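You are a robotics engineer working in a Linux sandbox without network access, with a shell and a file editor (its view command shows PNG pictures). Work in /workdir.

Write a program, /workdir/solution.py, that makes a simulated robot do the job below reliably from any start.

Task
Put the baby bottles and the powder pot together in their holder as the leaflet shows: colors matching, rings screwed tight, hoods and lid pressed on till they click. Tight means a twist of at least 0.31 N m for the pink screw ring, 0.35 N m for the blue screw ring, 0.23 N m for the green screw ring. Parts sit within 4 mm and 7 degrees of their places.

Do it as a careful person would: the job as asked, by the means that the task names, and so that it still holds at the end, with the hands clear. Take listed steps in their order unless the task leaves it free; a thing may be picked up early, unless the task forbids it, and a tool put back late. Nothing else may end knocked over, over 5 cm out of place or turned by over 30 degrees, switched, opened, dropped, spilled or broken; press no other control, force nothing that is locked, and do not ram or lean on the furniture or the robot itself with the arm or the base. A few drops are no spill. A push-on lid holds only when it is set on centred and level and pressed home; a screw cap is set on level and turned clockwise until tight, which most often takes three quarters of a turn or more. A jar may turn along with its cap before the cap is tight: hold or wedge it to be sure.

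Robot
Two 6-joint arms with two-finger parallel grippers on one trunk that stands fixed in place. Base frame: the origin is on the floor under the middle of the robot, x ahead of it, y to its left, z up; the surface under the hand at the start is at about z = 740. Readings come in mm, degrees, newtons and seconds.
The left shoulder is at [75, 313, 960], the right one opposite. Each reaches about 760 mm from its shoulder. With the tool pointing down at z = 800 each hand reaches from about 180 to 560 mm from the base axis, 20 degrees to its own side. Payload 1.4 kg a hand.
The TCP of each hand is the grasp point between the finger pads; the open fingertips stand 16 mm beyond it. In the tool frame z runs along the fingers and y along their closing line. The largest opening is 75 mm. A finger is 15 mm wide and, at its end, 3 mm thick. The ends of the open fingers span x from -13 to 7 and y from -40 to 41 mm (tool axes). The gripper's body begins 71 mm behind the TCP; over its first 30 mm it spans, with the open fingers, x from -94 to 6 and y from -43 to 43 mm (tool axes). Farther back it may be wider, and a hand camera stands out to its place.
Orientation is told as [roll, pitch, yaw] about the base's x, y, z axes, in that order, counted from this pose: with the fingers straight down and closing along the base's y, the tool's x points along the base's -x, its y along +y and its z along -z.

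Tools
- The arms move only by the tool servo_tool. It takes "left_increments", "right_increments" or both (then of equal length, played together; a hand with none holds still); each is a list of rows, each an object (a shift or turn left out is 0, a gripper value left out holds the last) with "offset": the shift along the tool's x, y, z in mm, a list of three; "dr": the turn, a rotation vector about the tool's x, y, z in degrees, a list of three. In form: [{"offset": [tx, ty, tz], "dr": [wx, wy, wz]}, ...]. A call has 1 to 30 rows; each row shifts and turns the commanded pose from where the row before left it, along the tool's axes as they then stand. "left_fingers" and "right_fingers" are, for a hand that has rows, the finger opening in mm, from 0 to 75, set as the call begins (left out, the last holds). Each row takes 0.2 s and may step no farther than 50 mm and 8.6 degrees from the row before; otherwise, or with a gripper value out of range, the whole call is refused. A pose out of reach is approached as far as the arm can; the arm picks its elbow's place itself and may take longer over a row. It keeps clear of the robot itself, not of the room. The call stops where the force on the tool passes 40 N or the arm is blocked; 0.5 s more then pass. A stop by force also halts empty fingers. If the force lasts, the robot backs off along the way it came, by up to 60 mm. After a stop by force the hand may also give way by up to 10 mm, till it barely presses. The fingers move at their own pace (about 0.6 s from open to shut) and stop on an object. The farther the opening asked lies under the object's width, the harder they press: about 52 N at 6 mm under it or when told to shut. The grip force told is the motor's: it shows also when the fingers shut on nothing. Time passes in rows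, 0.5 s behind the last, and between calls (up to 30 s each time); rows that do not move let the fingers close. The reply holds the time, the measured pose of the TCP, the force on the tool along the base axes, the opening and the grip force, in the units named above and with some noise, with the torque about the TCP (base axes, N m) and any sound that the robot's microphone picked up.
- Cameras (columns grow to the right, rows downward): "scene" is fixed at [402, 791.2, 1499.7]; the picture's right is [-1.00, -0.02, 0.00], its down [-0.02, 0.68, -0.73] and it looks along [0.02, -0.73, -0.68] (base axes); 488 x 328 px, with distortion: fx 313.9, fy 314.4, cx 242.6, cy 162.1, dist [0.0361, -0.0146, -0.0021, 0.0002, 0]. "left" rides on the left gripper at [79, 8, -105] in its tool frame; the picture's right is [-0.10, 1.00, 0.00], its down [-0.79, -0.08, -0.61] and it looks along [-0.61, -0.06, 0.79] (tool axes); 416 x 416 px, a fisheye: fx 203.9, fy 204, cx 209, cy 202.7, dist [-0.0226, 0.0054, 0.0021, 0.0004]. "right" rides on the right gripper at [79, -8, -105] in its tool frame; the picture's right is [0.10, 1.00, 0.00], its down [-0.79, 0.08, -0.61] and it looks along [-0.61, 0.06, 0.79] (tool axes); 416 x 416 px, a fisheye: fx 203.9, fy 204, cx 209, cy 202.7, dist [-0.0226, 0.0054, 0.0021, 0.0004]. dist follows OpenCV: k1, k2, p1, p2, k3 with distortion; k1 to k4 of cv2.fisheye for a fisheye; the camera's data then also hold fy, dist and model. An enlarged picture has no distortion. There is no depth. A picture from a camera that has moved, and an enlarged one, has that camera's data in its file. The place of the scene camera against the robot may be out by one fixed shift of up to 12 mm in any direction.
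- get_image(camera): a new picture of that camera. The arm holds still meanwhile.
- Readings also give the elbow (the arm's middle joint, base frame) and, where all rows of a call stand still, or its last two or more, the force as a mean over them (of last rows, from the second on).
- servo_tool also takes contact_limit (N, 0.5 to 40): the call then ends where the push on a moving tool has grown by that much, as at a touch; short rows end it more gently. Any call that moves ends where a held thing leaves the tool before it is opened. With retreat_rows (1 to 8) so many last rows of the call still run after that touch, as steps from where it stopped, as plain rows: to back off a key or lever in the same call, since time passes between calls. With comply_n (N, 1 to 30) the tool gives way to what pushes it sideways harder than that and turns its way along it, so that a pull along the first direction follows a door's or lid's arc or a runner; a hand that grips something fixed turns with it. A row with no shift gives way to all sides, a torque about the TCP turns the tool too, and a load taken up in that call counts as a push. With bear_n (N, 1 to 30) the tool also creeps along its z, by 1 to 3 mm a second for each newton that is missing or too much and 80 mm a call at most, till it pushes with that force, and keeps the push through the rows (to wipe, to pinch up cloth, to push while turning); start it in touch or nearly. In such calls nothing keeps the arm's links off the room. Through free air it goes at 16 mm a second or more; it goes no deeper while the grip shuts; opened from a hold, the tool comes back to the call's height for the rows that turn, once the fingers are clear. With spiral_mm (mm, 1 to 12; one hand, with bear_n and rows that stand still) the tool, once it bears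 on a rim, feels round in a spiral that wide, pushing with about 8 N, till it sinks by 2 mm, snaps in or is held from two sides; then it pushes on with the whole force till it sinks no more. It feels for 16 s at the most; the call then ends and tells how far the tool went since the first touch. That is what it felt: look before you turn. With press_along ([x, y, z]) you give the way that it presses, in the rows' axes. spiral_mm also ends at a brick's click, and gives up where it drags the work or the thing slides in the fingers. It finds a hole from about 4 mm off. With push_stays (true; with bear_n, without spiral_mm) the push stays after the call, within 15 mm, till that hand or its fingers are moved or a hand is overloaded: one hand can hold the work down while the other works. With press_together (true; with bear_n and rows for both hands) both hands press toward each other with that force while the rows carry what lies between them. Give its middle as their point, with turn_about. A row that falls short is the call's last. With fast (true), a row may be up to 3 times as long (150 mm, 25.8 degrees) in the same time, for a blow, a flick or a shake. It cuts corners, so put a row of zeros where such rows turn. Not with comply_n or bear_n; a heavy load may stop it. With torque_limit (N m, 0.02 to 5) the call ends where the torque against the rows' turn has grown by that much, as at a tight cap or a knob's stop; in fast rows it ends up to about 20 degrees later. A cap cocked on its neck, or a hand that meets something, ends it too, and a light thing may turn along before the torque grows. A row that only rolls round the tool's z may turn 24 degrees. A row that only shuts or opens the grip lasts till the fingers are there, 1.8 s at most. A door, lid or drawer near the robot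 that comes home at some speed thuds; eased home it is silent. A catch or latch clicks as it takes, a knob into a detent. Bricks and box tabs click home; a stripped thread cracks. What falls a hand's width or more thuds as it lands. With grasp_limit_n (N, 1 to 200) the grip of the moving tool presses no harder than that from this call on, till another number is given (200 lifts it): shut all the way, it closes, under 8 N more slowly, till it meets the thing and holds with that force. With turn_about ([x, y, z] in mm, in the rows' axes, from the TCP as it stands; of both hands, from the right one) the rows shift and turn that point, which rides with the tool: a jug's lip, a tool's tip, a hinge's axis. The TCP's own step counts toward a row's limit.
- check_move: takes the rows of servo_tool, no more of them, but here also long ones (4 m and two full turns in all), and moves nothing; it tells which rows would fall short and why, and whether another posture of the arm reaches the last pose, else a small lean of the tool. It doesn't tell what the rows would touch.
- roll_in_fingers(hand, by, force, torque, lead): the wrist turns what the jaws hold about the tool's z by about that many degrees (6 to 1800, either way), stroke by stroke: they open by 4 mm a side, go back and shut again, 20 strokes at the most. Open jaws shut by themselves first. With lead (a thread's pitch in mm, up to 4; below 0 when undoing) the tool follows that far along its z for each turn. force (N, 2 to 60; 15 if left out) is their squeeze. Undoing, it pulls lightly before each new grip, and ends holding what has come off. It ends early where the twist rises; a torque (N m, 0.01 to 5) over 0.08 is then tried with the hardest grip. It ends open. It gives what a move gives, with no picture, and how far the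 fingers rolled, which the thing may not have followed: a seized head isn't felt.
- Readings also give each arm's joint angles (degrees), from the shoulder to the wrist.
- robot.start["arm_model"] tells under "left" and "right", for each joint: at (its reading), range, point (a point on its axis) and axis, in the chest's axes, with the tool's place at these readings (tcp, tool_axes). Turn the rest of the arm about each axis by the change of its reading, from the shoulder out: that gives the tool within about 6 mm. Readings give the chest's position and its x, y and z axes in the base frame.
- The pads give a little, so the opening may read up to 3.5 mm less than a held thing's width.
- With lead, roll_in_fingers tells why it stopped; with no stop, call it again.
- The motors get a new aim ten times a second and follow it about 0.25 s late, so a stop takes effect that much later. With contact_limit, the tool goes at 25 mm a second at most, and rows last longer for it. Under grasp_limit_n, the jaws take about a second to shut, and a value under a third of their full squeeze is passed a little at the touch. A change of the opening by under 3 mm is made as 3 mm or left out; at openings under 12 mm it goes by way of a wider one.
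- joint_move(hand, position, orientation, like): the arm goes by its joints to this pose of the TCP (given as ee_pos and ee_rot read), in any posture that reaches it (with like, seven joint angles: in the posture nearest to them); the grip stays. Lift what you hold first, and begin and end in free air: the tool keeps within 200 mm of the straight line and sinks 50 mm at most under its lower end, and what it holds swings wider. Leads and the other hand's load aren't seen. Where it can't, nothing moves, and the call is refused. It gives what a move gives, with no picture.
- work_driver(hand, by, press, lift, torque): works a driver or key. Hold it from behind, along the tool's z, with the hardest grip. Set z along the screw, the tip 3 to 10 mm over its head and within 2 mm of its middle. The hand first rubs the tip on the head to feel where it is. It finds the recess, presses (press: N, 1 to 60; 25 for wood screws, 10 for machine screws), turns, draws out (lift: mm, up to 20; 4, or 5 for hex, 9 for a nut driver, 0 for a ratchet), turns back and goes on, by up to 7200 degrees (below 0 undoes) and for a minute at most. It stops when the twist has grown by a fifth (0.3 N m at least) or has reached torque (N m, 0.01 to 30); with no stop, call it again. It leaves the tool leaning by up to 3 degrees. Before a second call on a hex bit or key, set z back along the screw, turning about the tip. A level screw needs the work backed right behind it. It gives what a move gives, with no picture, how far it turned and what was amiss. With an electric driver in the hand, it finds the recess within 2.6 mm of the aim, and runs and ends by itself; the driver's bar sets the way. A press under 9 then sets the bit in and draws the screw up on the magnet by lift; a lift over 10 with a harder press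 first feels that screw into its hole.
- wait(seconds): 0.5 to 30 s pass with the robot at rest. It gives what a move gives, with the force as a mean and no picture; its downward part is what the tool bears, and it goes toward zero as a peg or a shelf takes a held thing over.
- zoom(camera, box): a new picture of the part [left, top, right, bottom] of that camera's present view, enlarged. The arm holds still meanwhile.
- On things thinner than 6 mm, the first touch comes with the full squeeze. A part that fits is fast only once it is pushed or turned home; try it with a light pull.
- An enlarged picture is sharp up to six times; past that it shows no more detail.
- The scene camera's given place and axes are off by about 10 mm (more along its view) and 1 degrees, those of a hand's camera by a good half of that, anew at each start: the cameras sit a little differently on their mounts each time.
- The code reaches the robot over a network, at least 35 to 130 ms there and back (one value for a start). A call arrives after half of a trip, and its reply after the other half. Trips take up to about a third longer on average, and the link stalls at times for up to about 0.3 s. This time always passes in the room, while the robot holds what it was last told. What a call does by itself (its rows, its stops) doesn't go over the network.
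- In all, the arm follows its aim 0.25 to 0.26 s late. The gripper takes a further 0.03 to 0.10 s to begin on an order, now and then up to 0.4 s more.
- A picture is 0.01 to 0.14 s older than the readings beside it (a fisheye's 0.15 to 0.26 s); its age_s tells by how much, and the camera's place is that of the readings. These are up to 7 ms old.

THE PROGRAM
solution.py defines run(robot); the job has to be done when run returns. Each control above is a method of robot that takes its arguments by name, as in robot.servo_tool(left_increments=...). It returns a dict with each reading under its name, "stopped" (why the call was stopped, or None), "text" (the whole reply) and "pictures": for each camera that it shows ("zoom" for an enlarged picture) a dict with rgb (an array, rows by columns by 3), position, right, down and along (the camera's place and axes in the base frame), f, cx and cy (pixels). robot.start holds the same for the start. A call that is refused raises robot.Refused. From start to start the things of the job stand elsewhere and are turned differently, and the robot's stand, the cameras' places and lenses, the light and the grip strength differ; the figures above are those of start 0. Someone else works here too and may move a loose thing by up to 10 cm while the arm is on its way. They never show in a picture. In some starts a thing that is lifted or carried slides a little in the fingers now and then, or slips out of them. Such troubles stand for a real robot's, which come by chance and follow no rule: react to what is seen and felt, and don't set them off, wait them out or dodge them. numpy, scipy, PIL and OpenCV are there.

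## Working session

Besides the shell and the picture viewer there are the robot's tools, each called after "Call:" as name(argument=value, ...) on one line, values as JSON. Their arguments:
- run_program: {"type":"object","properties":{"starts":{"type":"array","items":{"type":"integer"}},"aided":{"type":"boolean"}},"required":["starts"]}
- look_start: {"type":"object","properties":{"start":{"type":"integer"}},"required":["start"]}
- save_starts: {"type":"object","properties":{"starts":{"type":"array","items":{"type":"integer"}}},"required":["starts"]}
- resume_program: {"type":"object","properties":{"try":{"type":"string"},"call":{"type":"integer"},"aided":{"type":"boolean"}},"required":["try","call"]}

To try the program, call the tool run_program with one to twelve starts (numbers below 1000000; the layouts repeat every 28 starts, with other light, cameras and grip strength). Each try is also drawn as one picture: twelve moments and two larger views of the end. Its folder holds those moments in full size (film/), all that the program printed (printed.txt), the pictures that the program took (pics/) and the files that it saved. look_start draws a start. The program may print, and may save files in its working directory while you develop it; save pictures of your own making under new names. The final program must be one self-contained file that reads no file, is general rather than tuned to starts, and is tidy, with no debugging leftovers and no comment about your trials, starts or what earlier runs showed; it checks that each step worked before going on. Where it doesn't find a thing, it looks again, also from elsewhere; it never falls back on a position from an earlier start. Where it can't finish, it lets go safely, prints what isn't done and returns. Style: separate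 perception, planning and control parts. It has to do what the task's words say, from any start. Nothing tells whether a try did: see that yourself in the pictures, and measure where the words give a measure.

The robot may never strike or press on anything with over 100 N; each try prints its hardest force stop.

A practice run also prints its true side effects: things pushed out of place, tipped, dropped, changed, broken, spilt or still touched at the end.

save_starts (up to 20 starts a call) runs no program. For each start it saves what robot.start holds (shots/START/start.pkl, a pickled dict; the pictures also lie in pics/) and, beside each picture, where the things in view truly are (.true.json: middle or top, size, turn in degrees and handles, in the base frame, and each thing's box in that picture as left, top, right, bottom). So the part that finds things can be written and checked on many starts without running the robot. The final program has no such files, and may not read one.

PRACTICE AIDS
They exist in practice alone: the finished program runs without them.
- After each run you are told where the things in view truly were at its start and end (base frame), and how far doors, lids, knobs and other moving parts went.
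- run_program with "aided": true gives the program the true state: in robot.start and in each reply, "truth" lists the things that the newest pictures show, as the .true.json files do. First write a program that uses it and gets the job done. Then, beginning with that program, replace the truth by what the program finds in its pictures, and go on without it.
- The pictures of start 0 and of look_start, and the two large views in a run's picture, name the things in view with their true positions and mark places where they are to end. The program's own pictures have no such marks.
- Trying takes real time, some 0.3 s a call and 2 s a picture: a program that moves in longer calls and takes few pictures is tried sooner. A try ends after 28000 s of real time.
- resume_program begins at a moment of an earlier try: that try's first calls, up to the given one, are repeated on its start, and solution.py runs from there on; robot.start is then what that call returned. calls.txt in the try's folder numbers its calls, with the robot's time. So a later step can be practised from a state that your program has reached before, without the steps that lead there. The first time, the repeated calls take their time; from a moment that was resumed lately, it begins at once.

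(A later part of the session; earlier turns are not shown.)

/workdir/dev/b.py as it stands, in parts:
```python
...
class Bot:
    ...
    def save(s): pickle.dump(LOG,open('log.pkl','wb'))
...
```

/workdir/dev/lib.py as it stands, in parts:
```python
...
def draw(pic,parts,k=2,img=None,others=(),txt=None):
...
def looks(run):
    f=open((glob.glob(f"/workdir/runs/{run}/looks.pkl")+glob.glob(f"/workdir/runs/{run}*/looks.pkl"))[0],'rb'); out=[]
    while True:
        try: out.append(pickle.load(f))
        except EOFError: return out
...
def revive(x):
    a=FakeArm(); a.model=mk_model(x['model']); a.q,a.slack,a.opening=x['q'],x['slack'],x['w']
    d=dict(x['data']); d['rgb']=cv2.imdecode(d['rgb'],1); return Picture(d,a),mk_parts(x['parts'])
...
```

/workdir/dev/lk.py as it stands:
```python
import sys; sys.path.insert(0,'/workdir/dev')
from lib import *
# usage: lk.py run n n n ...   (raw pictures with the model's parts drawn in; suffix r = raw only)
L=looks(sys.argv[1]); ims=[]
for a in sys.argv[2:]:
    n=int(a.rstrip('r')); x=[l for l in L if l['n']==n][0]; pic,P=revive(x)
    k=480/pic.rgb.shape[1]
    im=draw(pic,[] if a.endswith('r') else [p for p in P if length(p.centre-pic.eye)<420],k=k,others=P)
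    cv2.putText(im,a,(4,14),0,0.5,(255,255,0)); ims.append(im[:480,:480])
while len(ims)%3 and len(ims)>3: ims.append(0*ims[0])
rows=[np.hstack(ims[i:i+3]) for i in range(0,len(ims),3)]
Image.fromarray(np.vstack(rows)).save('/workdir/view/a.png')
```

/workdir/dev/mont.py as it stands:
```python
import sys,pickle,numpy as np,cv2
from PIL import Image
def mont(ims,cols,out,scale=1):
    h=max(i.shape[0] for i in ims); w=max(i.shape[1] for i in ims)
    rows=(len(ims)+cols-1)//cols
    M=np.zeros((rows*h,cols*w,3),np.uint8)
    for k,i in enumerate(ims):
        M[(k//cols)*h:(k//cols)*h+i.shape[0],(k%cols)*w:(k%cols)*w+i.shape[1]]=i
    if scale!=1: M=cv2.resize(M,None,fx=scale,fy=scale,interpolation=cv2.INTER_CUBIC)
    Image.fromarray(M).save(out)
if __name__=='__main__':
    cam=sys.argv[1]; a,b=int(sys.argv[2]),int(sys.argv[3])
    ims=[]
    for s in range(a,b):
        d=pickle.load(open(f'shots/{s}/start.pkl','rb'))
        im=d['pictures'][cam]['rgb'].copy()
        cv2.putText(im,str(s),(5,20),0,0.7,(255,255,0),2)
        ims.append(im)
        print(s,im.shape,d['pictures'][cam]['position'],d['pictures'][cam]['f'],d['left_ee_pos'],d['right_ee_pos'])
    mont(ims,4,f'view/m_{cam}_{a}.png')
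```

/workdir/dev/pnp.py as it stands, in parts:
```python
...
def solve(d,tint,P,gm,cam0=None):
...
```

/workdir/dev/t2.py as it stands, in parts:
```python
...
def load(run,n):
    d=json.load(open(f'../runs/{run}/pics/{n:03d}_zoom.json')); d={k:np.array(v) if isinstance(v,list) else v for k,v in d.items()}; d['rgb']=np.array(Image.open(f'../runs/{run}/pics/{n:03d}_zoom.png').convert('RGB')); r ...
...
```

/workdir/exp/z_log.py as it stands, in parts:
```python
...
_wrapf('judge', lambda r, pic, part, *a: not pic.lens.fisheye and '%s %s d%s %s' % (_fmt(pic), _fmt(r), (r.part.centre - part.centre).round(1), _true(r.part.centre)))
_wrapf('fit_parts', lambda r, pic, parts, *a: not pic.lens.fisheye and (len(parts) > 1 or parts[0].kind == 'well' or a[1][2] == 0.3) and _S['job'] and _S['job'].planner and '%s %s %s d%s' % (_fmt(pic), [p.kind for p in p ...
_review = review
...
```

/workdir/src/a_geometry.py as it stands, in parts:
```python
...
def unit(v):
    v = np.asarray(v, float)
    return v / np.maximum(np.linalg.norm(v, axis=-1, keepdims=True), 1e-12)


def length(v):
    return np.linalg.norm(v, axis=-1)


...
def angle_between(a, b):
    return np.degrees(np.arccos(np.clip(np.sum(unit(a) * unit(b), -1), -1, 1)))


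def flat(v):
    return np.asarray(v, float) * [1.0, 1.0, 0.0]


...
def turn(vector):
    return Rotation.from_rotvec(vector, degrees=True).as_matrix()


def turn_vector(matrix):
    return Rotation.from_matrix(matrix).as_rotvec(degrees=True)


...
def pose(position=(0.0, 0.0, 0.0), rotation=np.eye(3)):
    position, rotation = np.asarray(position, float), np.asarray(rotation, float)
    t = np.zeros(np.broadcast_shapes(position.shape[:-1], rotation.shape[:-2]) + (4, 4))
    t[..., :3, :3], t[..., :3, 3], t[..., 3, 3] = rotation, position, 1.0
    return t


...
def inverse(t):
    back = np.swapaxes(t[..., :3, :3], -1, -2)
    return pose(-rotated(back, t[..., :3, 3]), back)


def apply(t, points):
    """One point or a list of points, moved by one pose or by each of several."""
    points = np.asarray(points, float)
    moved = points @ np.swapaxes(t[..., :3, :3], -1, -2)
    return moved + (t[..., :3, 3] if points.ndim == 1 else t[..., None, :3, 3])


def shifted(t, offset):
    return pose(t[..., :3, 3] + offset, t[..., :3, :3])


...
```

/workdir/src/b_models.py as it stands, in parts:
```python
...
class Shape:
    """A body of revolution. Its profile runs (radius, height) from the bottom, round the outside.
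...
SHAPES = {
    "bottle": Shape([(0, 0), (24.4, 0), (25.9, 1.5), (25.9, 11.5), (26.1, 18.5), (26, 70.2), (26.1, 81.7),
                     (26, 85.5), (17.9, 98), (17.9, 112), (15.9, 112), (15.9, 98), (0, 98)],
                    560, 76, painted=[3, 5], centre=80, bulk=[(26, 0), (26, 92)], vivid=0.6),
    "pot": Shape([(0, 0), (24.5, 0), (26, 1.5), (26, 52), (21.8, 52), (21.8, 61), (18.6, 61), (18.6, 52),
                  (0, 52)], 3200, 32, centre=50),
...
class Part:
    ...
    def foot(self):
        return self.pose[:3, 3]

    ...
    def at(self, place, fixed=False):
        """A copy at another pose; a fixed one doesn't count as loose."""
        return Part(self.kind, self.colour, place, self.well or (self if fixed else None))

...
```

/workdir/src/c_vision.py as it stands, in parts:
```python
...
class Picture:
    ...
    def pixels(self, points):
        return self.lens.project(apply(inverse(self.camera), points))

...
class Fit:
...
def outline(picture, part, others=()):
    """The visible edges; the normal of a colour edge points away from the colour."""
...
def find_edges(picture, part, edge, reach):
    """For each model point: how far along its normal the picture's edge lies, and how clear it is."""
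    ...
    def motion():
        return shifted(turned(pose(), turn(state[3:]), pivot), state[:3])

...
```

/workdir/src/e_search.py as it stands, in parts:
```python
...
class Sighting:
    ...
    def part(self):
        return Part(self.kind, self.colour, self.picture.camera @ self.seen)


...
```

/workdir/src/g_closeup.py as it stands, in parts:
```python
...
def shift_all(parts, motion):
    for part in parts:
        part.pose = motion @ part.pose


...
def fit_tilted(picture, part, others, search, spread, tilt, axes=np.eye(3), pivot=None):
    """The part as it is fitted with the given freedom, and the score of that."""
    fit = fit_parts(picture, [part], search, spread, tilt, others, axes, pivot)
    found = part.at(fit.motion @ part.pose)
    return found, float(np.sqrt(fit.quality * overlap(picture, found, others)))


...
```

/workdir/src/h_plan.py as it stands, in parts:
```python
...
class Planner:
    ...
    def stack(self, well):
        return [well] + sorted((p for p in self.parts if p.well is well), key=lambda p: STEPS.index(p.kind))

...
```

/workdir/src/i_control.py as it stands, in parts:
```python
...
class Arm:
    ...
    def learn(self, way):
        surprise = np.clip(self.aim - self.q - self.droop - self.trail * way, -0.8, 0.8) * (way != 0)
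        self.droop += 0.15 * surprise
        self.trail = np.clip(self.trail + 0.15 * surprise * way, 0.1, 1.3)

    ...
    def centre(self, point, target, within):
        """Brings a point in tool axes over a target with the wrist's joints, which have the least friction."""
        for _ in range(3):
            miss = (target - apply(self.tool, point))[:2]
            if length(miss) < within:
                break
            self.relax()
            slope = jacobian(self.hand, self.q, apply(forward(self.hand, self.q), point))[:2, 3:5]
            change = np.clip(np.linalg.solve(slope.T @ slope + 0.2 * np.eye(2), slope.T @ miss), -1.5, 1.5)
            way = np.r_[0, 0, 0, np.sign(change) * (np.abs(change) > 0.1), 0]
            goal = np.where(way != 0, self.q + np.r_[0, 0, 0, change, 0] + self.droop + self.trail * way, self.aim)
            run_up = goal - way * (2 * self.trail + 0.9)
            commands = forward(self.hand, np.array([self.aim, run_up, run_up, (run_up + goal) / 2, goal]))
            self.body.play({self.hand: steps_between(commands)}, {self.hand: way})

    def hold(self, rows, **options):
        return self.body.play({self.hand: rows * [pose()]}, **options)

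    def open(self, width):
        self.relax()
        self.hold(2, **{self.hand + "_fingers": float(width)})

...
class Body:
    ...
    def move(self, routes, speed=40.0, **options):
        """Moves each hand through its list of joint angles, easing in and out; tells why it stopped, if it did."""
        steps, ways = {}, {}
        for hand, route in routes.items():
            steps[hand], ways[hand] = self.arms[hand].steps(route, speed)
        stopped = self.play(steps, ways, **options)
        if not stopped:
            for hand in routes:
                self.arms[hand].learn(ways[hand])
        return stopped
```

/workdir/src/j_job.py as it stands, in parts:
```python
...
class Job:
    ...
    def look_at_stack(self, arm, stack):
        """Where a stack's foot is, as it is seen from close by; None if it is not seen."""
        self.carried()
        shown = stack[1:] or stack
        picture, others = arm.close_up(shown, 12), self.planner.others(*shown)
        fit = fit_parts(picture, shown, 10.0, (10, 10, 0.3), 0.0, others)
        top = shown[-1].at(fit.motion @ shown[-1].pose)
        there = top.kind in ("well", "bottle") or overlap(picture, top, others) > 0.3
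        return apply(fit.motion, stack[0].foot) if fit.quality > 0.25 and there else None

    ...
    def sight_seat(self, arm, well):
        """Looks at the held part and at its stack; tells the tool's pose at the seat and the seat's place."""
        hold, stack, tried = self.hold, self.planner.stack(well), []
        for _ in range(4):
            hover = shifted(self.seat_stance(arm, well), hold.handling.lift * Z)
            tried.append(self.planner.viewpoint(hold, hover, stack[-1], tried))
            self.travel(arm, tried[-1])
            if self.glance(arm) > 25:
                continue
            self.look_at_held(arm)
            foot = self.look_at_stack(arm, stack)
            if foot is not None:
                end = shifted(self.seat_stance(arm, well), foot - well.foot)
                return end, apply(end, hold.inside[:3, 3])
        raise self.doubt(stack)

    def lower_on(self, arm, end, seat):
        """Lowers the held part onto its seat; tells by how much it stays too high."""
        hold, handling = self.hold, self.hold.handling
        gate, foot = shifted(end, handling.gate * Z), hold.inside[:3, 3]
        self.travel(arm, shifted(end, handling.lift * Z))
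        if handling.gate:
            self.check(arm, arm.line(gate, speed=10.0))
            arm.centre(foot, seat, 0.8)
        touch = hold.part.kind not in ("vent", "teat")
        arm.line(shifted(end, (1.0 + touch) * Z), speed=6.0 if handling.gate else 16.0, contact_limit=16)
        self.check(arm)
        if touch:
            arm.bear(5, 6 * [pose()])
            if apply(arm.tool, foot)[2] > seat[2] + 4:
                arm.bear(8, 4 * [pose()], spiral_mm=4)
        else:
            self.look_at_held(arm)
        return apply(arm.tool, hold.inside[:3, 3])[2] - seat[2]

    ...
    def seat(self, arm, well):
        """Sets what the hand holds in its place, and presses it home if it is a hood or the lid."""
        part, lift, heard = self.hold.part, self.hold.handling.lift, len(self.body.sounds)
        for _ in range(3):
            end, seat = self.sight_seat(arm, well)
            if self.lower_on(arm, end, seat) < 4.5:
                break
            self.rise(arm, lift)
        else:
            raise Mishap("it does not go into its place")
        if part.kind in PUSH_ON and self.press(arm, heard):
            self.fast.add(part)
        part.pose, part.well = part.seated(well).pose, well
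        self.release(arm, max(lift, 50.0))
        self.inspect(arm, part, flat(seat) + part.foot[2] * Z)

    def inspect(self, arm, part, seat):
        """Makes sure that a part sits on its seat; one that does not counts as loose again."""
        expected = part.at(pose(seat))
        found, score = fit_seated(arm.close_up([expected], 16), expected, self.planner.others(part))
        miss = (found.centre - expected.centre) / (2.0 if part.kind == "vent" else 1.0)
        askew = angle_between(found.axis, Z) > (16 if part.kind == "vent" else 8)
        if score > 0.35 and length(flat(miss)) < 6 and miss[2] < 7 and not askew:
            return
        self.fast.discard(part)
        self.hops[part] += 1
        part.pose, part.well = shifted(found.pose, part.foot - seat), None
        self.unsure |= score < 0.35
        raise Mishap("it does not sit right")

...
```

```bash
cd /workdir && python3 - <<'E'
import re
def sub(f,a,b,n=1):
    s=open(f).read(); assert s.count(a)>=1,(f,a); assert n!=1 or s.count(a)==1,(f,a,s.count(a)); open(f,'w').write(s.replace(a,b))
J='src/j_job.py'
sub(J,'''        part, lift, heard = self.hold.part, self.hold.handling.lift, len(self.body.sounds)
''','''        part, lift, heard = self.hold.part, self.hold.handling.lift, len(self.body.sounds)
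        proud = self.hold.handling.early * (part.kind == "ring")
''')
sub(J,'self.inspect(arm, part, flat(seat) + part.foot[2] * Z)','self.inspect(arm, part, flat(seat) + (part.foot[2] + proud) * Z)')
sub(J,'shifted(found.pose, part.foot - seat), None','shifted(found.pose, flat(part.foot - seat)), None')
sub(J,'(10, 10, 0.3), 0.0, others)','(10, 10, 2.0), 0.0, others)')
sub(J,'if self.lower_on(arm, end, seat) < 4.5:','if self.lower_on(arm, end, seat) < (12.0 if part.kind in ("bottle", "pot") else 4.5):')
sub('src/g_closeup.py','''    for part in parts:
        part.pose = motion @ part.pose
''','''    for part in parts:
        part.pose = pose(apply(motion, part.foot), turn(turn_vector(motion[:3, :3] @ part.pose[:3, :3])))
''')
sub('src/i_control.py','''        for _ in range(3):
            miss = (target''','''        for _ in range(4):
            miss = (target''')
sub('src/i_control.py','''goal = np.where(way != 0, self.q + np.r_[0, 0, 0, change, 0] + self.droop + self.trail * way, self.aim)''','''goal = self.q + np.r_[0, 0, 0, change, 0] + self.droop + self.trail * way''')
sub('src/i_control.py','''        if not stopped:
            for hand in routes:
                self.arms[hand].learn(ways[hand])
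        return stopped''','''        for hand in () if stopped else routes:
            arm = self.arms[hand]
            if np.abs(arm.q - routes[hand][-1]).max() > 3.0:
                arm.command, stopped = None, "it fell short"
            else:
                arm.learn(ways[hand])
        return stopped''')
sub(J,'arm.centre(foot, seat, 0.8)','arm.centre(foot, seat, 1.0)')
sub('exp/z_log.py',"a[1][2] == 0.3","tuple(a[1]) == (10, 10, 2.0)")
E
grep -n "vent" runs/032_start2/log.txt | sed -E 's/ +/ /g; s/\[ /[/g; s/ \]/]/g' | cut -c1-250 | head -60
```

```text
124: 273.9 #182 take R Carry(right teal vent@[421.9 -193.3 757.5]/84 lean -19 -> seat [311. 68. 863.] lean 65 cost 3.8)
125: 297.7 #188 ~ judge pic58 Sight 0.74 teal vent@[421.7 -191.7 757.9]/88 d[-0.2 1.5 0.4] [vent tube [385.0, -177.0, 752.0] yaw 57.0 tilt 81 z[724.0, 780.0]]
132: 312.3 #195 ~ fit_tilted pic60 teal vent@[305.8 68.7 975.8]/2 d[-1.5 -0.8 0.6] score 0.72 [vent tube [305.0, 68.0, 938.0] yaw 115.0 tilt 6 z[887.0, 990.0]]
139: 317.7 #199 ~ fit_tilted pic62 teal vent@[311.3 71.8 877.2]/0 d[-0.6 -0.7 -0.1] score 0.33 [vent tube [310.0, 70.0, 841.0] yaw 115.0 tilt 4 z[790.0, 893.0]]
140: 317.7 #199 ~ fit_tilted pic62 teal vent@[311.2 71.7 877.1]/0 d[-0.7 -0.7 -0.1] score 0.33 [vent tube [310.0, 70.0, 841.0] yaw 115.0 tilt 4 z[790.0, 893.0]]
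141: 317.7 #199 ~ fit_tilted pic62 teal vent@[305.9 67.7 877.4]/13 d[-5.6 -4.5 0.3] score 0.29 [vent tube [310.0, 70.0, 841.0] yaw 115.0 tilt 4 z[790.0, 893.0]]
142: 317.7 #199 ~ fit_tilted pic62 teal vent@[319.2 78.3 879.2]/13 d[6.8 5.5 2.] score 0.29 [vent tube [310.0, 70.0, 841.0] yaw 115.0 tilt 4 z[790.0, 893.0]]
143: 317.7 #199 ~ fit_tilted pic62 teal vent@[319.4 78. 878.5]/22 d[8.3 6.2 1.7] score 0.31 [vent tube [310.0, 70.0, 841.0] yaw 115.0 tilt 4 z[790.0, 893.0]]
144: 317.7 #199 ~ fit_tilted pic62 teal vent@[317.2 76.4 880.2]/35 d[4.3 3.3 3.2] score 0.19 [vent tube [310.0, 70.0, 841.0] yaw 115.0 tilt 4 z[790.0, 893.0]]
147: 321.0 #201 inspect R teal vent@[309.1 69.6 863.]/0 [312.6 69.6 775.]
148: 321.0 #202 ~ fit_tilted pic63 teal vent@[314.4 69.4 862.2]/3 d[1.8 -0.2 -0.8] score 0.91 [vent tube [307.0, 65.0, 825.0] yaw 110.0 tilt 0 z[775.0, 875.0]]
150: 321.0 #202 take R Carry(right teal vent@[428.6 -329.3 758.3]/80 lean 50 -> seat [360. 8. 863.] lean -30 cost 2.8)
152: 325.6 #206 ~ judge pic65 Sight 0.97 teal vent@[433.4 -328.1 755.]/79 d[-1.5 1.1 -5.7] [vent tube [459.0, -330.0, 752.0] yaw -79.0 tilt 81 z[720.0, 784.0]]
160: 339.3 #213 ~ fit_tilted pic67 teal vent@[389.3 -36.9 974.5]/5 d[-0.1 1.4 -0.1] score 0.72 [vent tube [383.0, -42.0, 939.0] yaw -125.0 tilt 2 z[888.0, 990.0]]
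164: 341.3 #217 ~ fit_tilted pic70 teal vent@[339. -36.7 978.]/2 d[-0. -0. 0.2] score 0.67 [vent tube [333.0, -44.0, 942.0] yaw -127.0 tilt 7 z[890.0, 995.0]]
171: 347.6 #221 ~ fit_tilted pic72 teal vent@[360.4 11.4 883.2]/5 d[0.3 -1. -2.9] score 0.93 [vent tube [356.0, -4.0, 855.0] yaw -130.0 tilt 24 z[799.0, 911.0]]
176: 350.9 #225 ~ fit_tilted pic74 teal vent@[360.7 -45.8 975.9]/13 d[-0. 0.3 1.3] score 0.95 [vent tube [356.0, -61.0, 945.0] yaw -131.0 tilt 21 z[890.0, 1001.0]]
180: 353.1 #229 ~ fit_tilted pic77 teal vent@[402.7 -18.5 973.4]/2 d[-0.1 -0.1 0.3] score 0.85 [vent tube [397.0, -28.0, 940.0] yaw -138.0 tilt 9 z[887.0, 993.0]]
184: 355.6 #233 ~ fit_tilted pic80 teal vent@[334.3 49.6 976.8]/1 d[-0.1 -0.1 0.4] score 0.76 [vent tube [329.0, 42.0, 943.0] yaw -138.0 tilt 7 z[890.0, 996.0]]
188: 357.8 #237 ~ fit_tilted pic83 teal vent@[410.4 9.1 1009.3]/2 d[0.2 0.2 -0.7] score 0.89 [vent tube [405.0, 0.0, 976.0] yaw -139.0 tilt 8 z[923.0, 1029.0]]
197: 419.4 #276 ~ review pic92 moved ['amber teat [7. 11. -0.]'] gone ['pink well', 'blue well', 'green well', 'yellow well', 'teal vent', 'cream pot', 'green bottle', 'blue bottle', 'pink bottle']
198: 419.4 #276 take R Carry(right teal vent@[427.9 -332.7 758.8]/80 lean 50 -> seat [360. 6. 863.] lean -30 cost 2.7)
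200: 439.4 #280 ~ judge pic106 Sight 0.98 teal vent@[434.7 -332.4 754.6]/79 d[-1.3 0.4 -4.1] [vent tube [459.0, -332.0, 752.0] yaw -81.0 tilt 81 z[724.0, 779.0]]
207: 455.6 #289 ~ fit_tilted pic108 teal vent@[359.7 -45.6 977.7]/1 d[0. 0.9 0.1] score 0.75 [vent tube [354.0, -50.0, 943.0] yaw -141.0 tilt 3 z[892.0, 994.0]]
211: 457.6 #293 ~ fit_tilted pic111 teal vent@[408.4 -21.1 972.7]/7 d[0.9 0.5 -11.] score 0.85 [vent tube [401.0, -26.0, 940.0] yaw -147.0 tilt 3 z[889.0, 991.0]]
215: 459.9 #297 ~ fit_tilted pic114 teal vent@[234. -177. 2507.2]/6 d[0. 0. 0.] score 0.00 [vent tube [357.0, -54.0, 976.0] yaw -146.0 tilt 6 z[923.0, 1028.0]]
216: 459.9 #297 ~ fit_tilted pic114 teal vent@[234. -177. 2507.2]/6 d[0. 0. 0.] score 0.00 [vent tube [357.0, -54.0, 976.0] yaw -146.0 tilt 6 z[923.0, 1028.0]]
217: 459.9 #297 ~ fit_tilted pic114 teal vent@[104.2 109.1 2487.4]/11 d[0. 0. 0.] score 0.00 [vent tube [357.0, -54.0, 976.0] yaw -146.0 tilt 6 z[923.0, 1028.0]]
218: 459.9 #297 ~ fit_tilted pic114 teal vent@[369.1 -457.6 2461.5]/16 d[0. 0. 0.] score 0.00 [vent tube [357.0, -54.0, 976.0] yaw -146.0 tilt 6 z[923.0, 1028.0]]
219: 459.9 #297 ~ fit_tilted pic114 teal vent@[-32.9 433.1 2383.1]/24 d[0. 0. 0.] score 0.00 [vent tube [357.0, -54.0, 976.0] yaw -146.0 tilt 6 z[923.0, 1028.0]]
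220: 459.9 #297 ~ fit_tilted pic114 teal vent@[525.5 -761.7 2328.5]/29 d[0. 0. 0.] score 0.00 [vent tube [357.0, -54.0, 976.0] yaw -146.0 tilt 6 z[923.0, 1028.0]]
227: 466.9 #301 ~ fit_tilted pic116 teal vent@[-1.8e+11 -1.4e+11 2.2e+12]/6 d[0. 0. 0.] score 0.00 [vent tube [358.0, -2.0, 863.0] yaw -147.0 tilt 7 z[811.0, 916.0]]
228: 466.9 #301 ~ fit_tilted pic116 teal vent@[-1.8e+11 -1.4e+11 2.2e+12]/6 d[0. 0. 0.] score 0.00 [vent tube [358.0, -2.0, 863.0] yaw -147.0 tilt 7 z[811.0, 916.0]]
229: 466.9 #301 ~ fit_tilted pic116 teal vent@[-3.6e+11 2.8e+11 2.1e+12]/12 d[0. 0. 0.] score 0.00 [vent tube [358.0, -2.0, 863.0] yaw -147.0 tilt 7 z[811.0, 916.0]]
230: 466.9 #301 ~ fit_tilted pic116 teal vent@[3.3e+09 -5.5e+11 2.1e+12]/15 d[0. 0. 0.] score 0.00 [vent tube [358.0, -2.0, 863.0] yaw -147.0 tilt 7 z[811.0, 916.0]]
231: 466.9 #301 ~ fit_tilted pic116 teal vent@[-5.5e+11 7.4e+11 2.0e+12]/25 d[0. 0. 0.] score 0.00 [pink bottle hood [331.0, 439.0, 762.0] yaw -29.0 tilt 0 z[740.0, 785.0]]
232: 466.9 #301 ~ fit_tilted pic116 teal vent@[2.2e+11 -9.9e+11 1.9e+12]/28 d[0. 0. 0.] score 0.00 [vent tube [591.0, -400.0, 752.0] yaw 7.0 tilt 81 z[719.0, 784.0]]
271: best = fitted(0, 6.0, (3, 1, 2), (2, 5, 5) if part.kind == "vent" else (0.7, 3, 0.7))
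```

```bash
cd /workdir && OMP_NUM_THREADS=1 python3 dev/lk.py 032_start2 58r 60r 62r 65r 70r 72r
```

```text
(no output)
```

View /workdir/view/a.png

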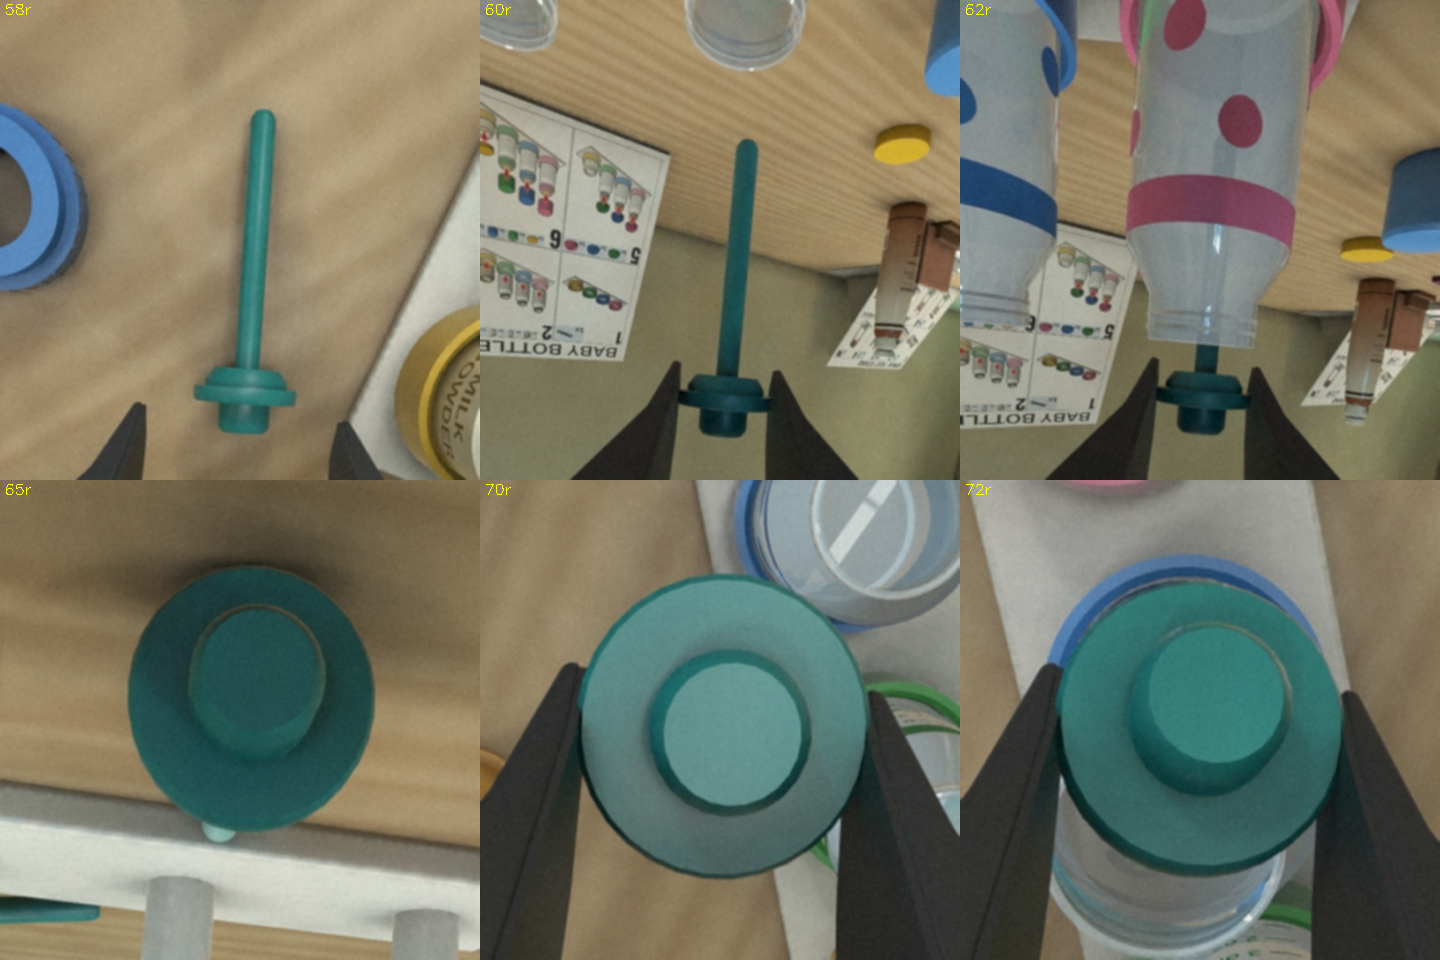

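```bash
cd /workdir && cat > dev/t16.py <<'E'
import sys; sys.path.insert(0,'/workdir/dev')
from lib import *
import re
# collect vent pictures with their logged fits and truth
items=[]
for run in ('029_start20','030_start20','031_start20','032_start20','032_start2','032_start8'):
    try: L={l['n']:l for l in looks(run)}
    except Exception as e: continue
    seen=set()
    for line in open(f'runs/{run}/log.txt'):
        m=re.search(r'~ (judge|fit_tilted) pic(\d+) .*teal vent@\[\s*([-\d.]+)\s+([-\d.]+)\s+([-\d.]+)\s*\]/(\d+).*\[vent tube \[(.*?)\] yaw (\S+) tilt (\d+)',line)
        if not m or m[2] in seen: continue
        seen.add(m[2]); n=int(m[2]); x=L[n]
        items.append(dict(run=run,n=n,kind=m[1],x=x,centre=np.array([float(m[i]) for i in (3,4,5)]),tilt=int(m[6]),true=np.array(eval(m[7])),ttilt=int(m[9])))
pickle.dump(items,open('dev/vents.pkl','wb'))
for it in items:
    pic,P=revive(it['x']); v=min((p for p in P if p.kind=='vent'),key=lambda p:length(p.centre-it['centre']))
    print(it['run'],it['n'],it['kind'],'held' if it['x']['held'] is not None else '', 'view %.0f'%angle_between(pic.eye-v.centre,v.axis),'dist %.0f'%length(pic.eye-v.centre),it['tilt'],it['ttilt'],pic.rgb.shape)
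E
OMP_NUM_THREADS=1 python3 dev/t16.py
```

```text
030_start20 130 judge  view 27 dist 161 84 88 (416, 416, 3)
030_start20 132 fit_tilted held view 8 dist 141 2 3 (416, 416, 3)
030_start20 134 fit_tilted held view 6 dist 143 1 5 (416, 416, 3)
030_start20 135 fit_tilted  view 3 dist 252 0 0 (416, 416, 3)
031_start20 47 judge  view 27 dist 161 84 88 (416, 416, 3)
031_start20 49 fit_tilted held view 8 dist 141 3 4 (416, 416, 3)
031_start20 51 fit_tilted held view 6 dist 142 1 7 (416, 416, 3)
031_start20 52 fit_tilted  view 4 dist 248 6 0 (416, 416, 3)
031_start20 54 judge  view 22 dist 220 6 0 (416, 416, 3)
031_start20 56 fit_tilted held view 40 dist 141 1 0 (416, 416, 3)
031_start20 79 judge  view 26 dist 171 78 81 (416, 416, 3)
031_start20 81 fit_tilted held view 8 dist 141 3 4 (416, 416, 3)
031_start20 104 judge  view 22 dist 167 80 81 (416, 416, 3)
031_start20 106 fit_tilted held view 3 dist 140 2 2 (416, 416, 3)
031_start20 129 judge  view 16 dist 165 79 81 (416, 416, 3)
031_start20 131 fit_tilted held view 3 dist 141 3 3 (416, 416, 3)
031_start20 154 judge  view 21 dist 168 81 81 (416, 416, 3)
031_start20 156 fit_tilted held view 4 dist 142 7 1 (416, 416, 3)
031_start20 179 judge  view 22 dist 165 81 81 (416, 416, 3)
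031_start20 181 fit_tilted held view 4 dist 142 5 3 (416, 416, 3)
031_start20 204 judge  view 20 dist 162 77 81 (416, 416, 3)
031_start20 206 fit_tilted held view 3 dist 141 1 4 (416, 416, 3)
031_start20 229 judge  view 28 dist 170 88 90 (416, 416, 3)
031_start20 231 fit_tilted held view 5 dist 141 1 2 (416, 416, 3)
031_start20 254 judge  view 26 dist 157 88 89 (416, 416, 3)
031_start20 256 fit_tilted held view 7 dist 142 2 3 (416, 416, 3)
031_start20 279 judge  view 26 dist 157 89 89 (416, 416, 3)
031_start20 281 fit_tilted held view 7 dist 142 0 1 (416, 416, 3)
031_start20 304 judge  view 25 dist 157 81 81 (416, 416, 3)
031_start20 306 fit_tilted held view 5 dist 139 5 0 (416, 416, 3)
031_start20 329 judge  view 32 dist 166 83 81 (416, 416, 3)
031_start20 331 fit_tilted held view 157 dist 306 34 2 (416, 416, 3)
031_start20 354 judge  view 25 dist 165 78 81 (416, 416, 3)
031_start20 356 fit_tilted held view 7 dist 142 3 3 (416, 416, 3)
031_start20 379 judge  view 20 dist 171 78 81 (416, 416, 3)
031_start20 381 fit_tilted held view 4 dist 140 2 3 (416, 416, 3)
032_start20 47 judge  view 27 dist 162 83 88 (416, 416, 3)
032_start20 49 fit_tilted held view 9 dist 140 2 5 (416, 416, 3)
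032_start20 51 fit_tilted held view 7 dist 141 1 7 (416, 416, 3)
032_start20 52 fit_tilted  view 4 dist 245 1 0 (416, 416, 3)
032_start20 54 judge  view 42 dist 179 80 81 (416, 416, 3)
032_start20 56 fit_tilted held view 28 dist 139 4 2 (416, 416, 3)
032_start20 58 fit_tilted held view 23 dist 141 1 2 (416, 416, 3)
032_start20 59 fit_tilted  view 13 dist 242 8 11 (416, 416, 3)
032_start20 61 judge  view 20 dist 163 77 81 (416, 416, 3)
032_start20 63 fit_tilted held view 3 dist 139 0 6 (416, 416, 3)
032_start20 65 fit_tilted held view 2 dist 143 8 18 (416, 416, 3)
032_start20 66 fit_tilted  view 2 dist 251 4 0 (416, 416, 3)
032_start2 58 judge  view 94 dist 189 88 81 (416, 416, 3)
032_start2 60 fit_tilted held view 99 dist 135 2 6 (416, 416, 3)
032_start2 62 fit_tilted held view 98 dist 134 0 4 (416, 416, 3)
032_start2 63 fit_tilted  view 54 dist 158 3 0 (416, 416, 3)
032_start2 65 judge  view 14 dist 153 79 81 (416, 416, 3)
032_start2 67 fit_tilted held view 6 dist 133 5 2 (416, 416, 3)
032_start2 70 fit_tilted held view 10 dist 133 2 7 (416, 416, 3)
032_start2 72 fit_tilted held view 9 dist 132 5 24 (416, 416, 3)
032_start2 74 fit_tilted held view 3 dist 135 13 21 (416, 416, 3)
032_start2 77 fit_tilted held view 9 dist 134 2 9 (416, 416, 3)
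032_start2 80 fit_tilted held view 11 dist 134 1 7 (416, 416, 3)
032_start2 83 fit_tilted held view 10 dist 133 2 8 (416, 416, 3)
032_start2 106 judge  view 15 dist 158 79 81 (416, 416, 3)
032_start2 108 fit_tilted held view 6 dist 135 1 3 (416, 416, 3)
032_start2 111 fit_tilted held view 5 dist 127 7 3 (416, 416, 3)
032_start2 114 fit_tilted held view 179 dist 1374 6 6 (416, 416, 3)
032_start8 62 judge  view 99 dist 191 82 81 (416, 416, 3)
032_start8 64 fit_tilted held view 106 dist 140 3 0 (416, 416, 3)
032_start8 66 fit_tilted held view 108 dist 143 1 3 (416, 416, 3)
032_start8 67 fit_tilted  view 65 dist 149 1 0 (416, 416, 3)
032_start8 69 judge  view 83 dist 194 89 81 (416, 416, 3)
032_start8 71 fit_tilted held view 84 dist 142 4 7 (416, 416, 3)
032_start8 73 fit_tilted held view 87 dist 143 2 20 (416, 416, 3)
032_start8 96 judge  view 34 dist 175 87 87 (416, 416, 3)
032_start8 98 fit_tilted held view 13 dist 142 2 1 (416, 416, 3)
032_start8 100 fit_tilted held view 12 dist 145 4 3 (416, 416, 3)
032_start8 101 fit_tilted  view 7 dist 247 7 0 (416, 416, 3)
032_start8 103 judge  view 111 dist 185 82 81 (416, 416, 3)
032_start8 105 fit_tilted held view 122 dist 140 9 2 (416, 416, 3)
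032_start8 108 judge  view 113 dist 182 86 81 (416, 416, 3)
032_start8 110 fit_tilted held view 121 dist 139 6 5 (416, 416, 3)
032_start8 113 judge  view 106 dist 183 84 81 (416, 416, 3)
032_start8 115 fit_tilted held view 116 dist 144 7 3 (416, 416, 3)
032_start8 118 fit_tilted held view 122 dist 147 1 10 (416, 416, 3)
032_start8 120 fit_tilted held view 124 dist 146 7 19 (416, 416, 3)
032_start8 121 fit_tilted  view 77 dist 123 1 0 (416, 416, 3)
```

```bash
cd /workdir && cat > dev/t17.py <<'E'
import sys; sys.path.insert(0,'/workdir/dev')
from lib import *
items=pickle.load(open('dev/vents.pkl','rb'))
def prof(p):
    r0,z1,r1,z2,r2,z3,z4,rs,z5,rt,top=p
    c=np.sqrt(.5)
    return [(0,0),(r0*.5,r0*(1-.866)),(r0*.866,r0*.5),(r0,r0),(r0,z1),(r1,z1),(r2,z2),(r2,z3),(17.5,z3),(17.5,z4),(rs,z4),(rs,z5),(rt,top),(0,top)]
def setshape(p): SHAPES['vent']=Shape(prof(p),1050,72,centre=88)
if __name__=='__main__':
    setshape([3.6,79,11.5,81.5,14.5,85.5,88.5,9,98.5,7.7,100])
    ims=[]
    for run,n in (('032_start2',58),('032_start2',60),('032_start8',71),('032_start8',115),('032_start2',63),('032_start8',67)):
        it=[i for i in items if i['run']==run and i['n']==n][0]
        pic,P=revive(it['x']); v=min((p for p in P if p.kind=='vent'),key=lambda p:length(p.centre-it['centre'])); v=v.at(shifted(v.pose,it['centre']-v.centre))
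        for _ in range(2): v,s=fit_tilted(pic,v,[],6,(5,5,5),(6,6,6))
        print(n,s,angle_between(v.axis,Z),it['ttilt'])
        k=5 if n not in (63,67) else 3; im=draw(pic,[v],k=k); c=(pic.pixels(v.centre)*k).astype(int); im=cv2.copyMakeBorder(im,300,300,300,300,0)
        ims.append(im[c[1]+60:c[1]+540,c[0]+60:c[0]+540])
    Image.fromarray(np.vstack([np.hstack(ims[:3]),np.hstack(ims[3:])])).save('view/a.png')
E
OMP_NUM_THREADS=1 python3 dev/t17.py
```

```text
58 0.6293857612707221 81.04772763907943 81
60 0.6909188982221418 6.440682009038531 6
71 0.6085456184940587 3.7074878823039756 7
115 0.507773396644319 8.741419005941415 3
63 0.6249456643234463 2.859510283670937 0
67 0.5818016694391219 4.189212350393233 0
```

View /workdir/view/a.png

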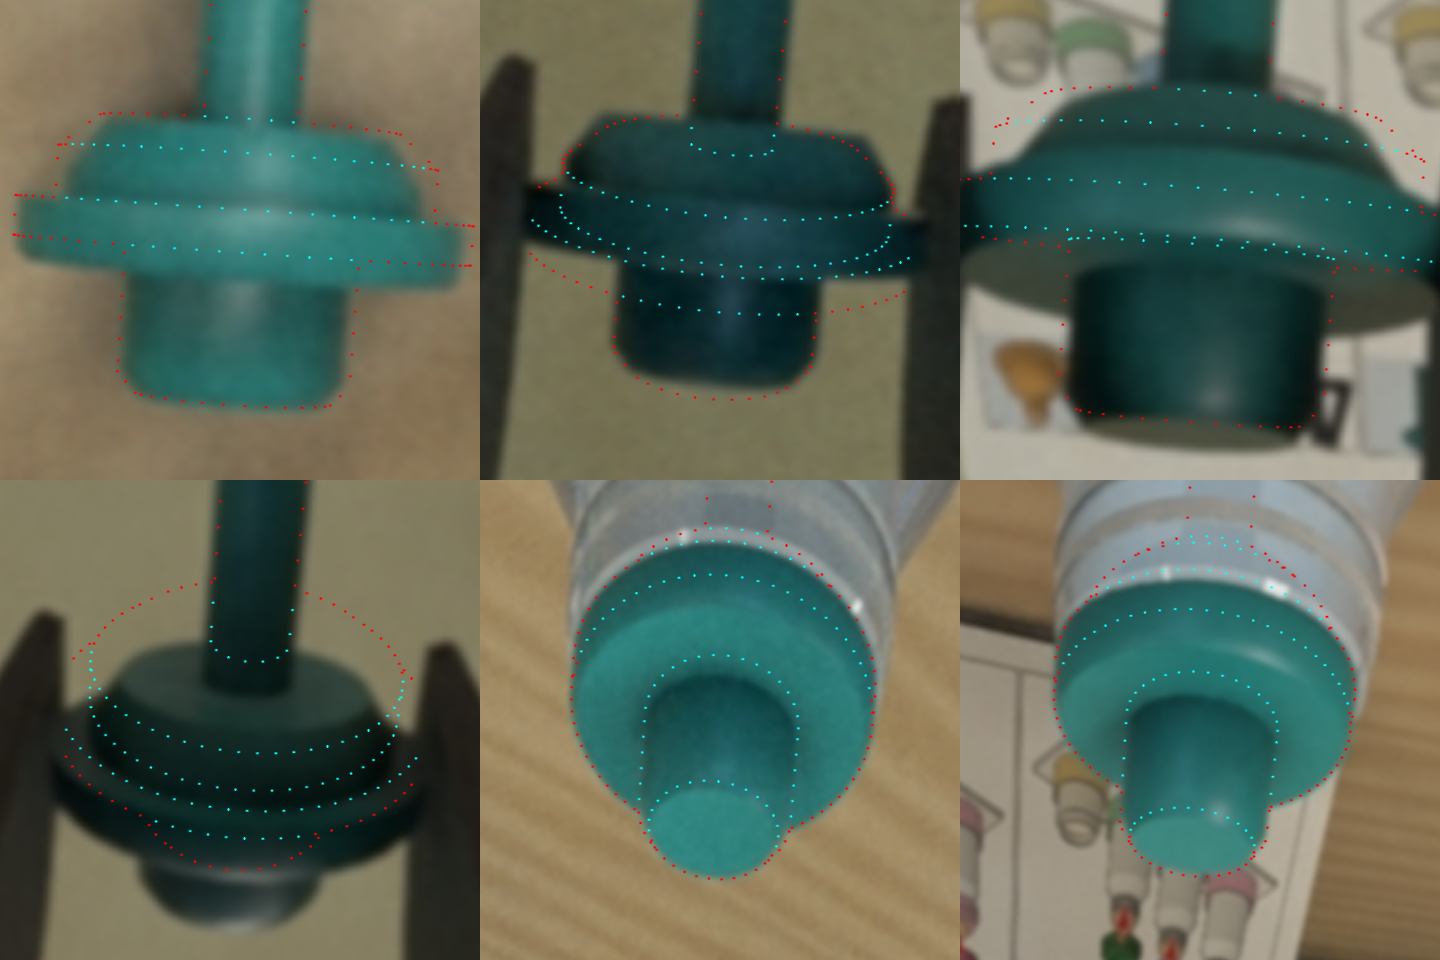

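```bash
cd /workdir && cat > dev/t17.py <<'E'
import sys; sys.path.insert(0,'/workdir/dev')
from lib import *
items=pickle.load(open('dev/vents.pkl','rb'))
def prof(p):
    r0,tip,z1,r1,r2,z3,z4,rs,z5,rt,top=p
    return [(0,tip),(r0*.5,tip+r0*(1-.866)),(r0*.866,tip+r0*.5),(r0,tip+r0),(r0,z1),(r1,z1),(r2,z3),(17.5,z3),(17.5,z4),(rs,z4),(rs,z5),(rt,top),(0,top)]
def setshape(p): SHAPES['vent']=Shape(prof(p),1050,72,centre=88)
def get(it):
    pic,P=revive(it['x']); v=min((p for p in P if p.kind=='vent'),key=lambda p:length(p.centre-it['centre'])); return pic,v.at(shifted(v.pose,it['centre']-v.centre))
P0=np.array([3.6,0,79,11.0,14,85,90,8.7,98,7.2,100])
if __name__=='__main__':
    setshape(P0)
    data=[get(it)+(it,) for it in items if it['run'] in('032_start2','032_start8') and it['n'] in (58,60,62+(it['run'][-1]=='2')*999,64,69,71,103,105,108,110,113,115,118,70,77,98,65,96)]
    data=[list(d) for d in data]; p=P0.copy()
    for rnd in range(5):
        setshape(p); rows=[];res=[]
        for k,d in enumerate(data):
            pic,v,it=d
            for _ in range(2 if rnd==0 else 1): v,s=fit_tilted(pic,v,[],5,(5,5,5),(6,6,6))
            d[1]=v
            if rnd in(0,4): print(it['run'],it['n'],'view %.0f'%angle_between(pic.eye-v.centre,v.axis),'%.2f'%s,'%.1f'%angle_between(v.axis,Z),it['ttilt'])
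            e=outline(pic,v); off,cl=find_edges(pic,v,e,4.0); loc=apply(inverse(v.pose),e.points); r=np.hypot(*loc[:,:2].T); rz=np.c_[r,loc[:,2]]
            sh=v.shape; t=np.clip(np.einsum('ijk,jk->ij',rz[:,None]-sh.start,sh.end-sh.start)/np.sum((sh.end-sh.start)**2,1),0,1)
            seg=length(rz[:,None]-sh.start-t[...,None]*(sh.end-sh.start)).argmin(1); t=t[np.arange(len(seg)),seg]
            J=np.zeros((len(seg),len(p)+6*len(data)))
            for j in range(len(p)):
                q=p.copy(); q[j]+=.05; pr=np.array(prof(q))*[1.012,1]; n=pr[seg]*(1-t[:,None])+pr[seg+1]*t[:,None]
                l2=np.c_[unit(loc[:,:2])*n[:,:1],n[:,1]]; J[:,j]=np.sum((pic.pixels(apply(v.pose,l2))-e.pixels)*e.normals,1)/.05
            sl=np.stack([np.sum((pic.pixels(e.points+.1*a)-e.pixels)*e.normals,1)/.1 for a in np.eye(3)],1)
            J[:,len(p)+6*k:len(p)+6*k+6]=np.c_[sl,np.radians(1)*np.cross(e.points-v.centre,sl)]
            w=np.sqrt(cl/(1+(off/1.0)**2))*(1.0 if s>.55 else 0); rows.append(J*w[:,None]); res.append(off*w)
        A=np.vstack(rows);b=np.concatenate(res); reg=np.r_[np.ones(len(p))*.5,np.tile([.05,.05,.05,.05,.05,.05],len(data))]; reg[6]=100
        x=np.linalg.solve(A.T@A+np.diag(reg**2),A.T@b); p+=x[:len(p)]; print(p)
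    setshape(p); ims=[]
    for pic,v,it in [data[i] for i in (0,1,2,3,8,14)]:
        v,s=fit_tilted(pic,v,[],5,(5,5,5),(6,6,6))
        k=4 if angle_between(pic.eye-v.centre,v.axis)>50 else 1.5; im=draw(pic,[v],k=k); c=(pic.pixels(v.centre)*k).astype(int); im=cv2.copyMakeBorder(im,300,300,300,300,0)
        ims.append(im[c[1]+60:c[1]+540,c[0]+60:c[0]+540])
    Image.fromarray(np.vstack([np.hstack(ims[:3]),np.hstack(ims[3:])])).save('view/a.png')
E
OMP_NUM_THREADS=1 python3 dev/t17.py
```

```text
032_start2 58 view 91 0.82 81.7 81
032_start2 60 view 110 0.62 9.2 6
032_start2 65 view 19 0.93 81.9 81
032_start2 70 view 6 0.72 9.2 7
032_start2 77 view 18 0.86 9.2 9
032_start2 108 view 7 0.72 5.2 3
032_start8 62 view 99 0.69 81.2 81
032_start8 64 view 106 0.68 0.2 0
032_start8 69 view 82 0.76 82.1 81
032_start8 71 view 78 0.78 6.4 7
032_start8 96 view 37 0.91 88.5 87
032_start8 98 view 14 0.75 0.9 1
032_start8 103 view 108 0.62 80.4 81
032_start8 105 view 120 0.66 2.6 2
032_start8 108 view 108 0.65 80.7 81
032_start8 110 view 117 0.70 5.3 5
032_start8 113 view 101 0.67 80.9 81
032_start8 115 view 118 0.41 3.8 3
032_start8 118 view 127 0.59 3.9 10
[  3.84  -1.7   79.08  11.4   14.26  85.11  90.     8.76  98.17   7.24 100.33]
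[  3.97  -2.47  79.06  11.52  14.43  85.13  90.01   8.8   98.26   7.29 100.52]
[  4.01  -2.84  79.04  11.55  14.53  85.14  90.01   8.84  98.27   7.36 100.6 ]
[  4.03  -3.06  79.02  11.52  14.55  85.13  90.01   8.87  98.34   7.42 100.66]
032_start2 58 view 91 0.94 81.5 81
032_start2 60 view 111 0.60 11.2 6
032_start2 65 view 19 0.92 82.2 81
032_start2 70 view 6 0.70 7.1 7
032_start2 77 view 18 0.81 9.4 9
032_start2 108 view 6 0.73 2.8 3
032_start8 62 view 99 0.87 81.8 81
032_start8 64 view 106 0.79 0.1 0
032_start8 69 view 81 0.87 81.3 81
032_start8 71 view 77 0.77 6.8 7
032_start8 96 view 36 0.89 87.5 87
032_start8 98 view 14 0.75 0.6 1
032_start8 103 view 108 0.86 80.7 81
032_start8 105 view 121 0.75 2.4 2
032_start8 108 view 108 0.87 81.0 81
032_start8 110 view 102 0.54 18.8 5
032_start8 113 view 102 0.83 81.4 81
032_start8 115 view 116 0.65 2.1 3
032_start8 118 view 128 0.49 4.4 10
[  4.03  -3.25  79.    11.54  14.58  85.12  90.01   8.88  98.46   7.46 100.66]
```

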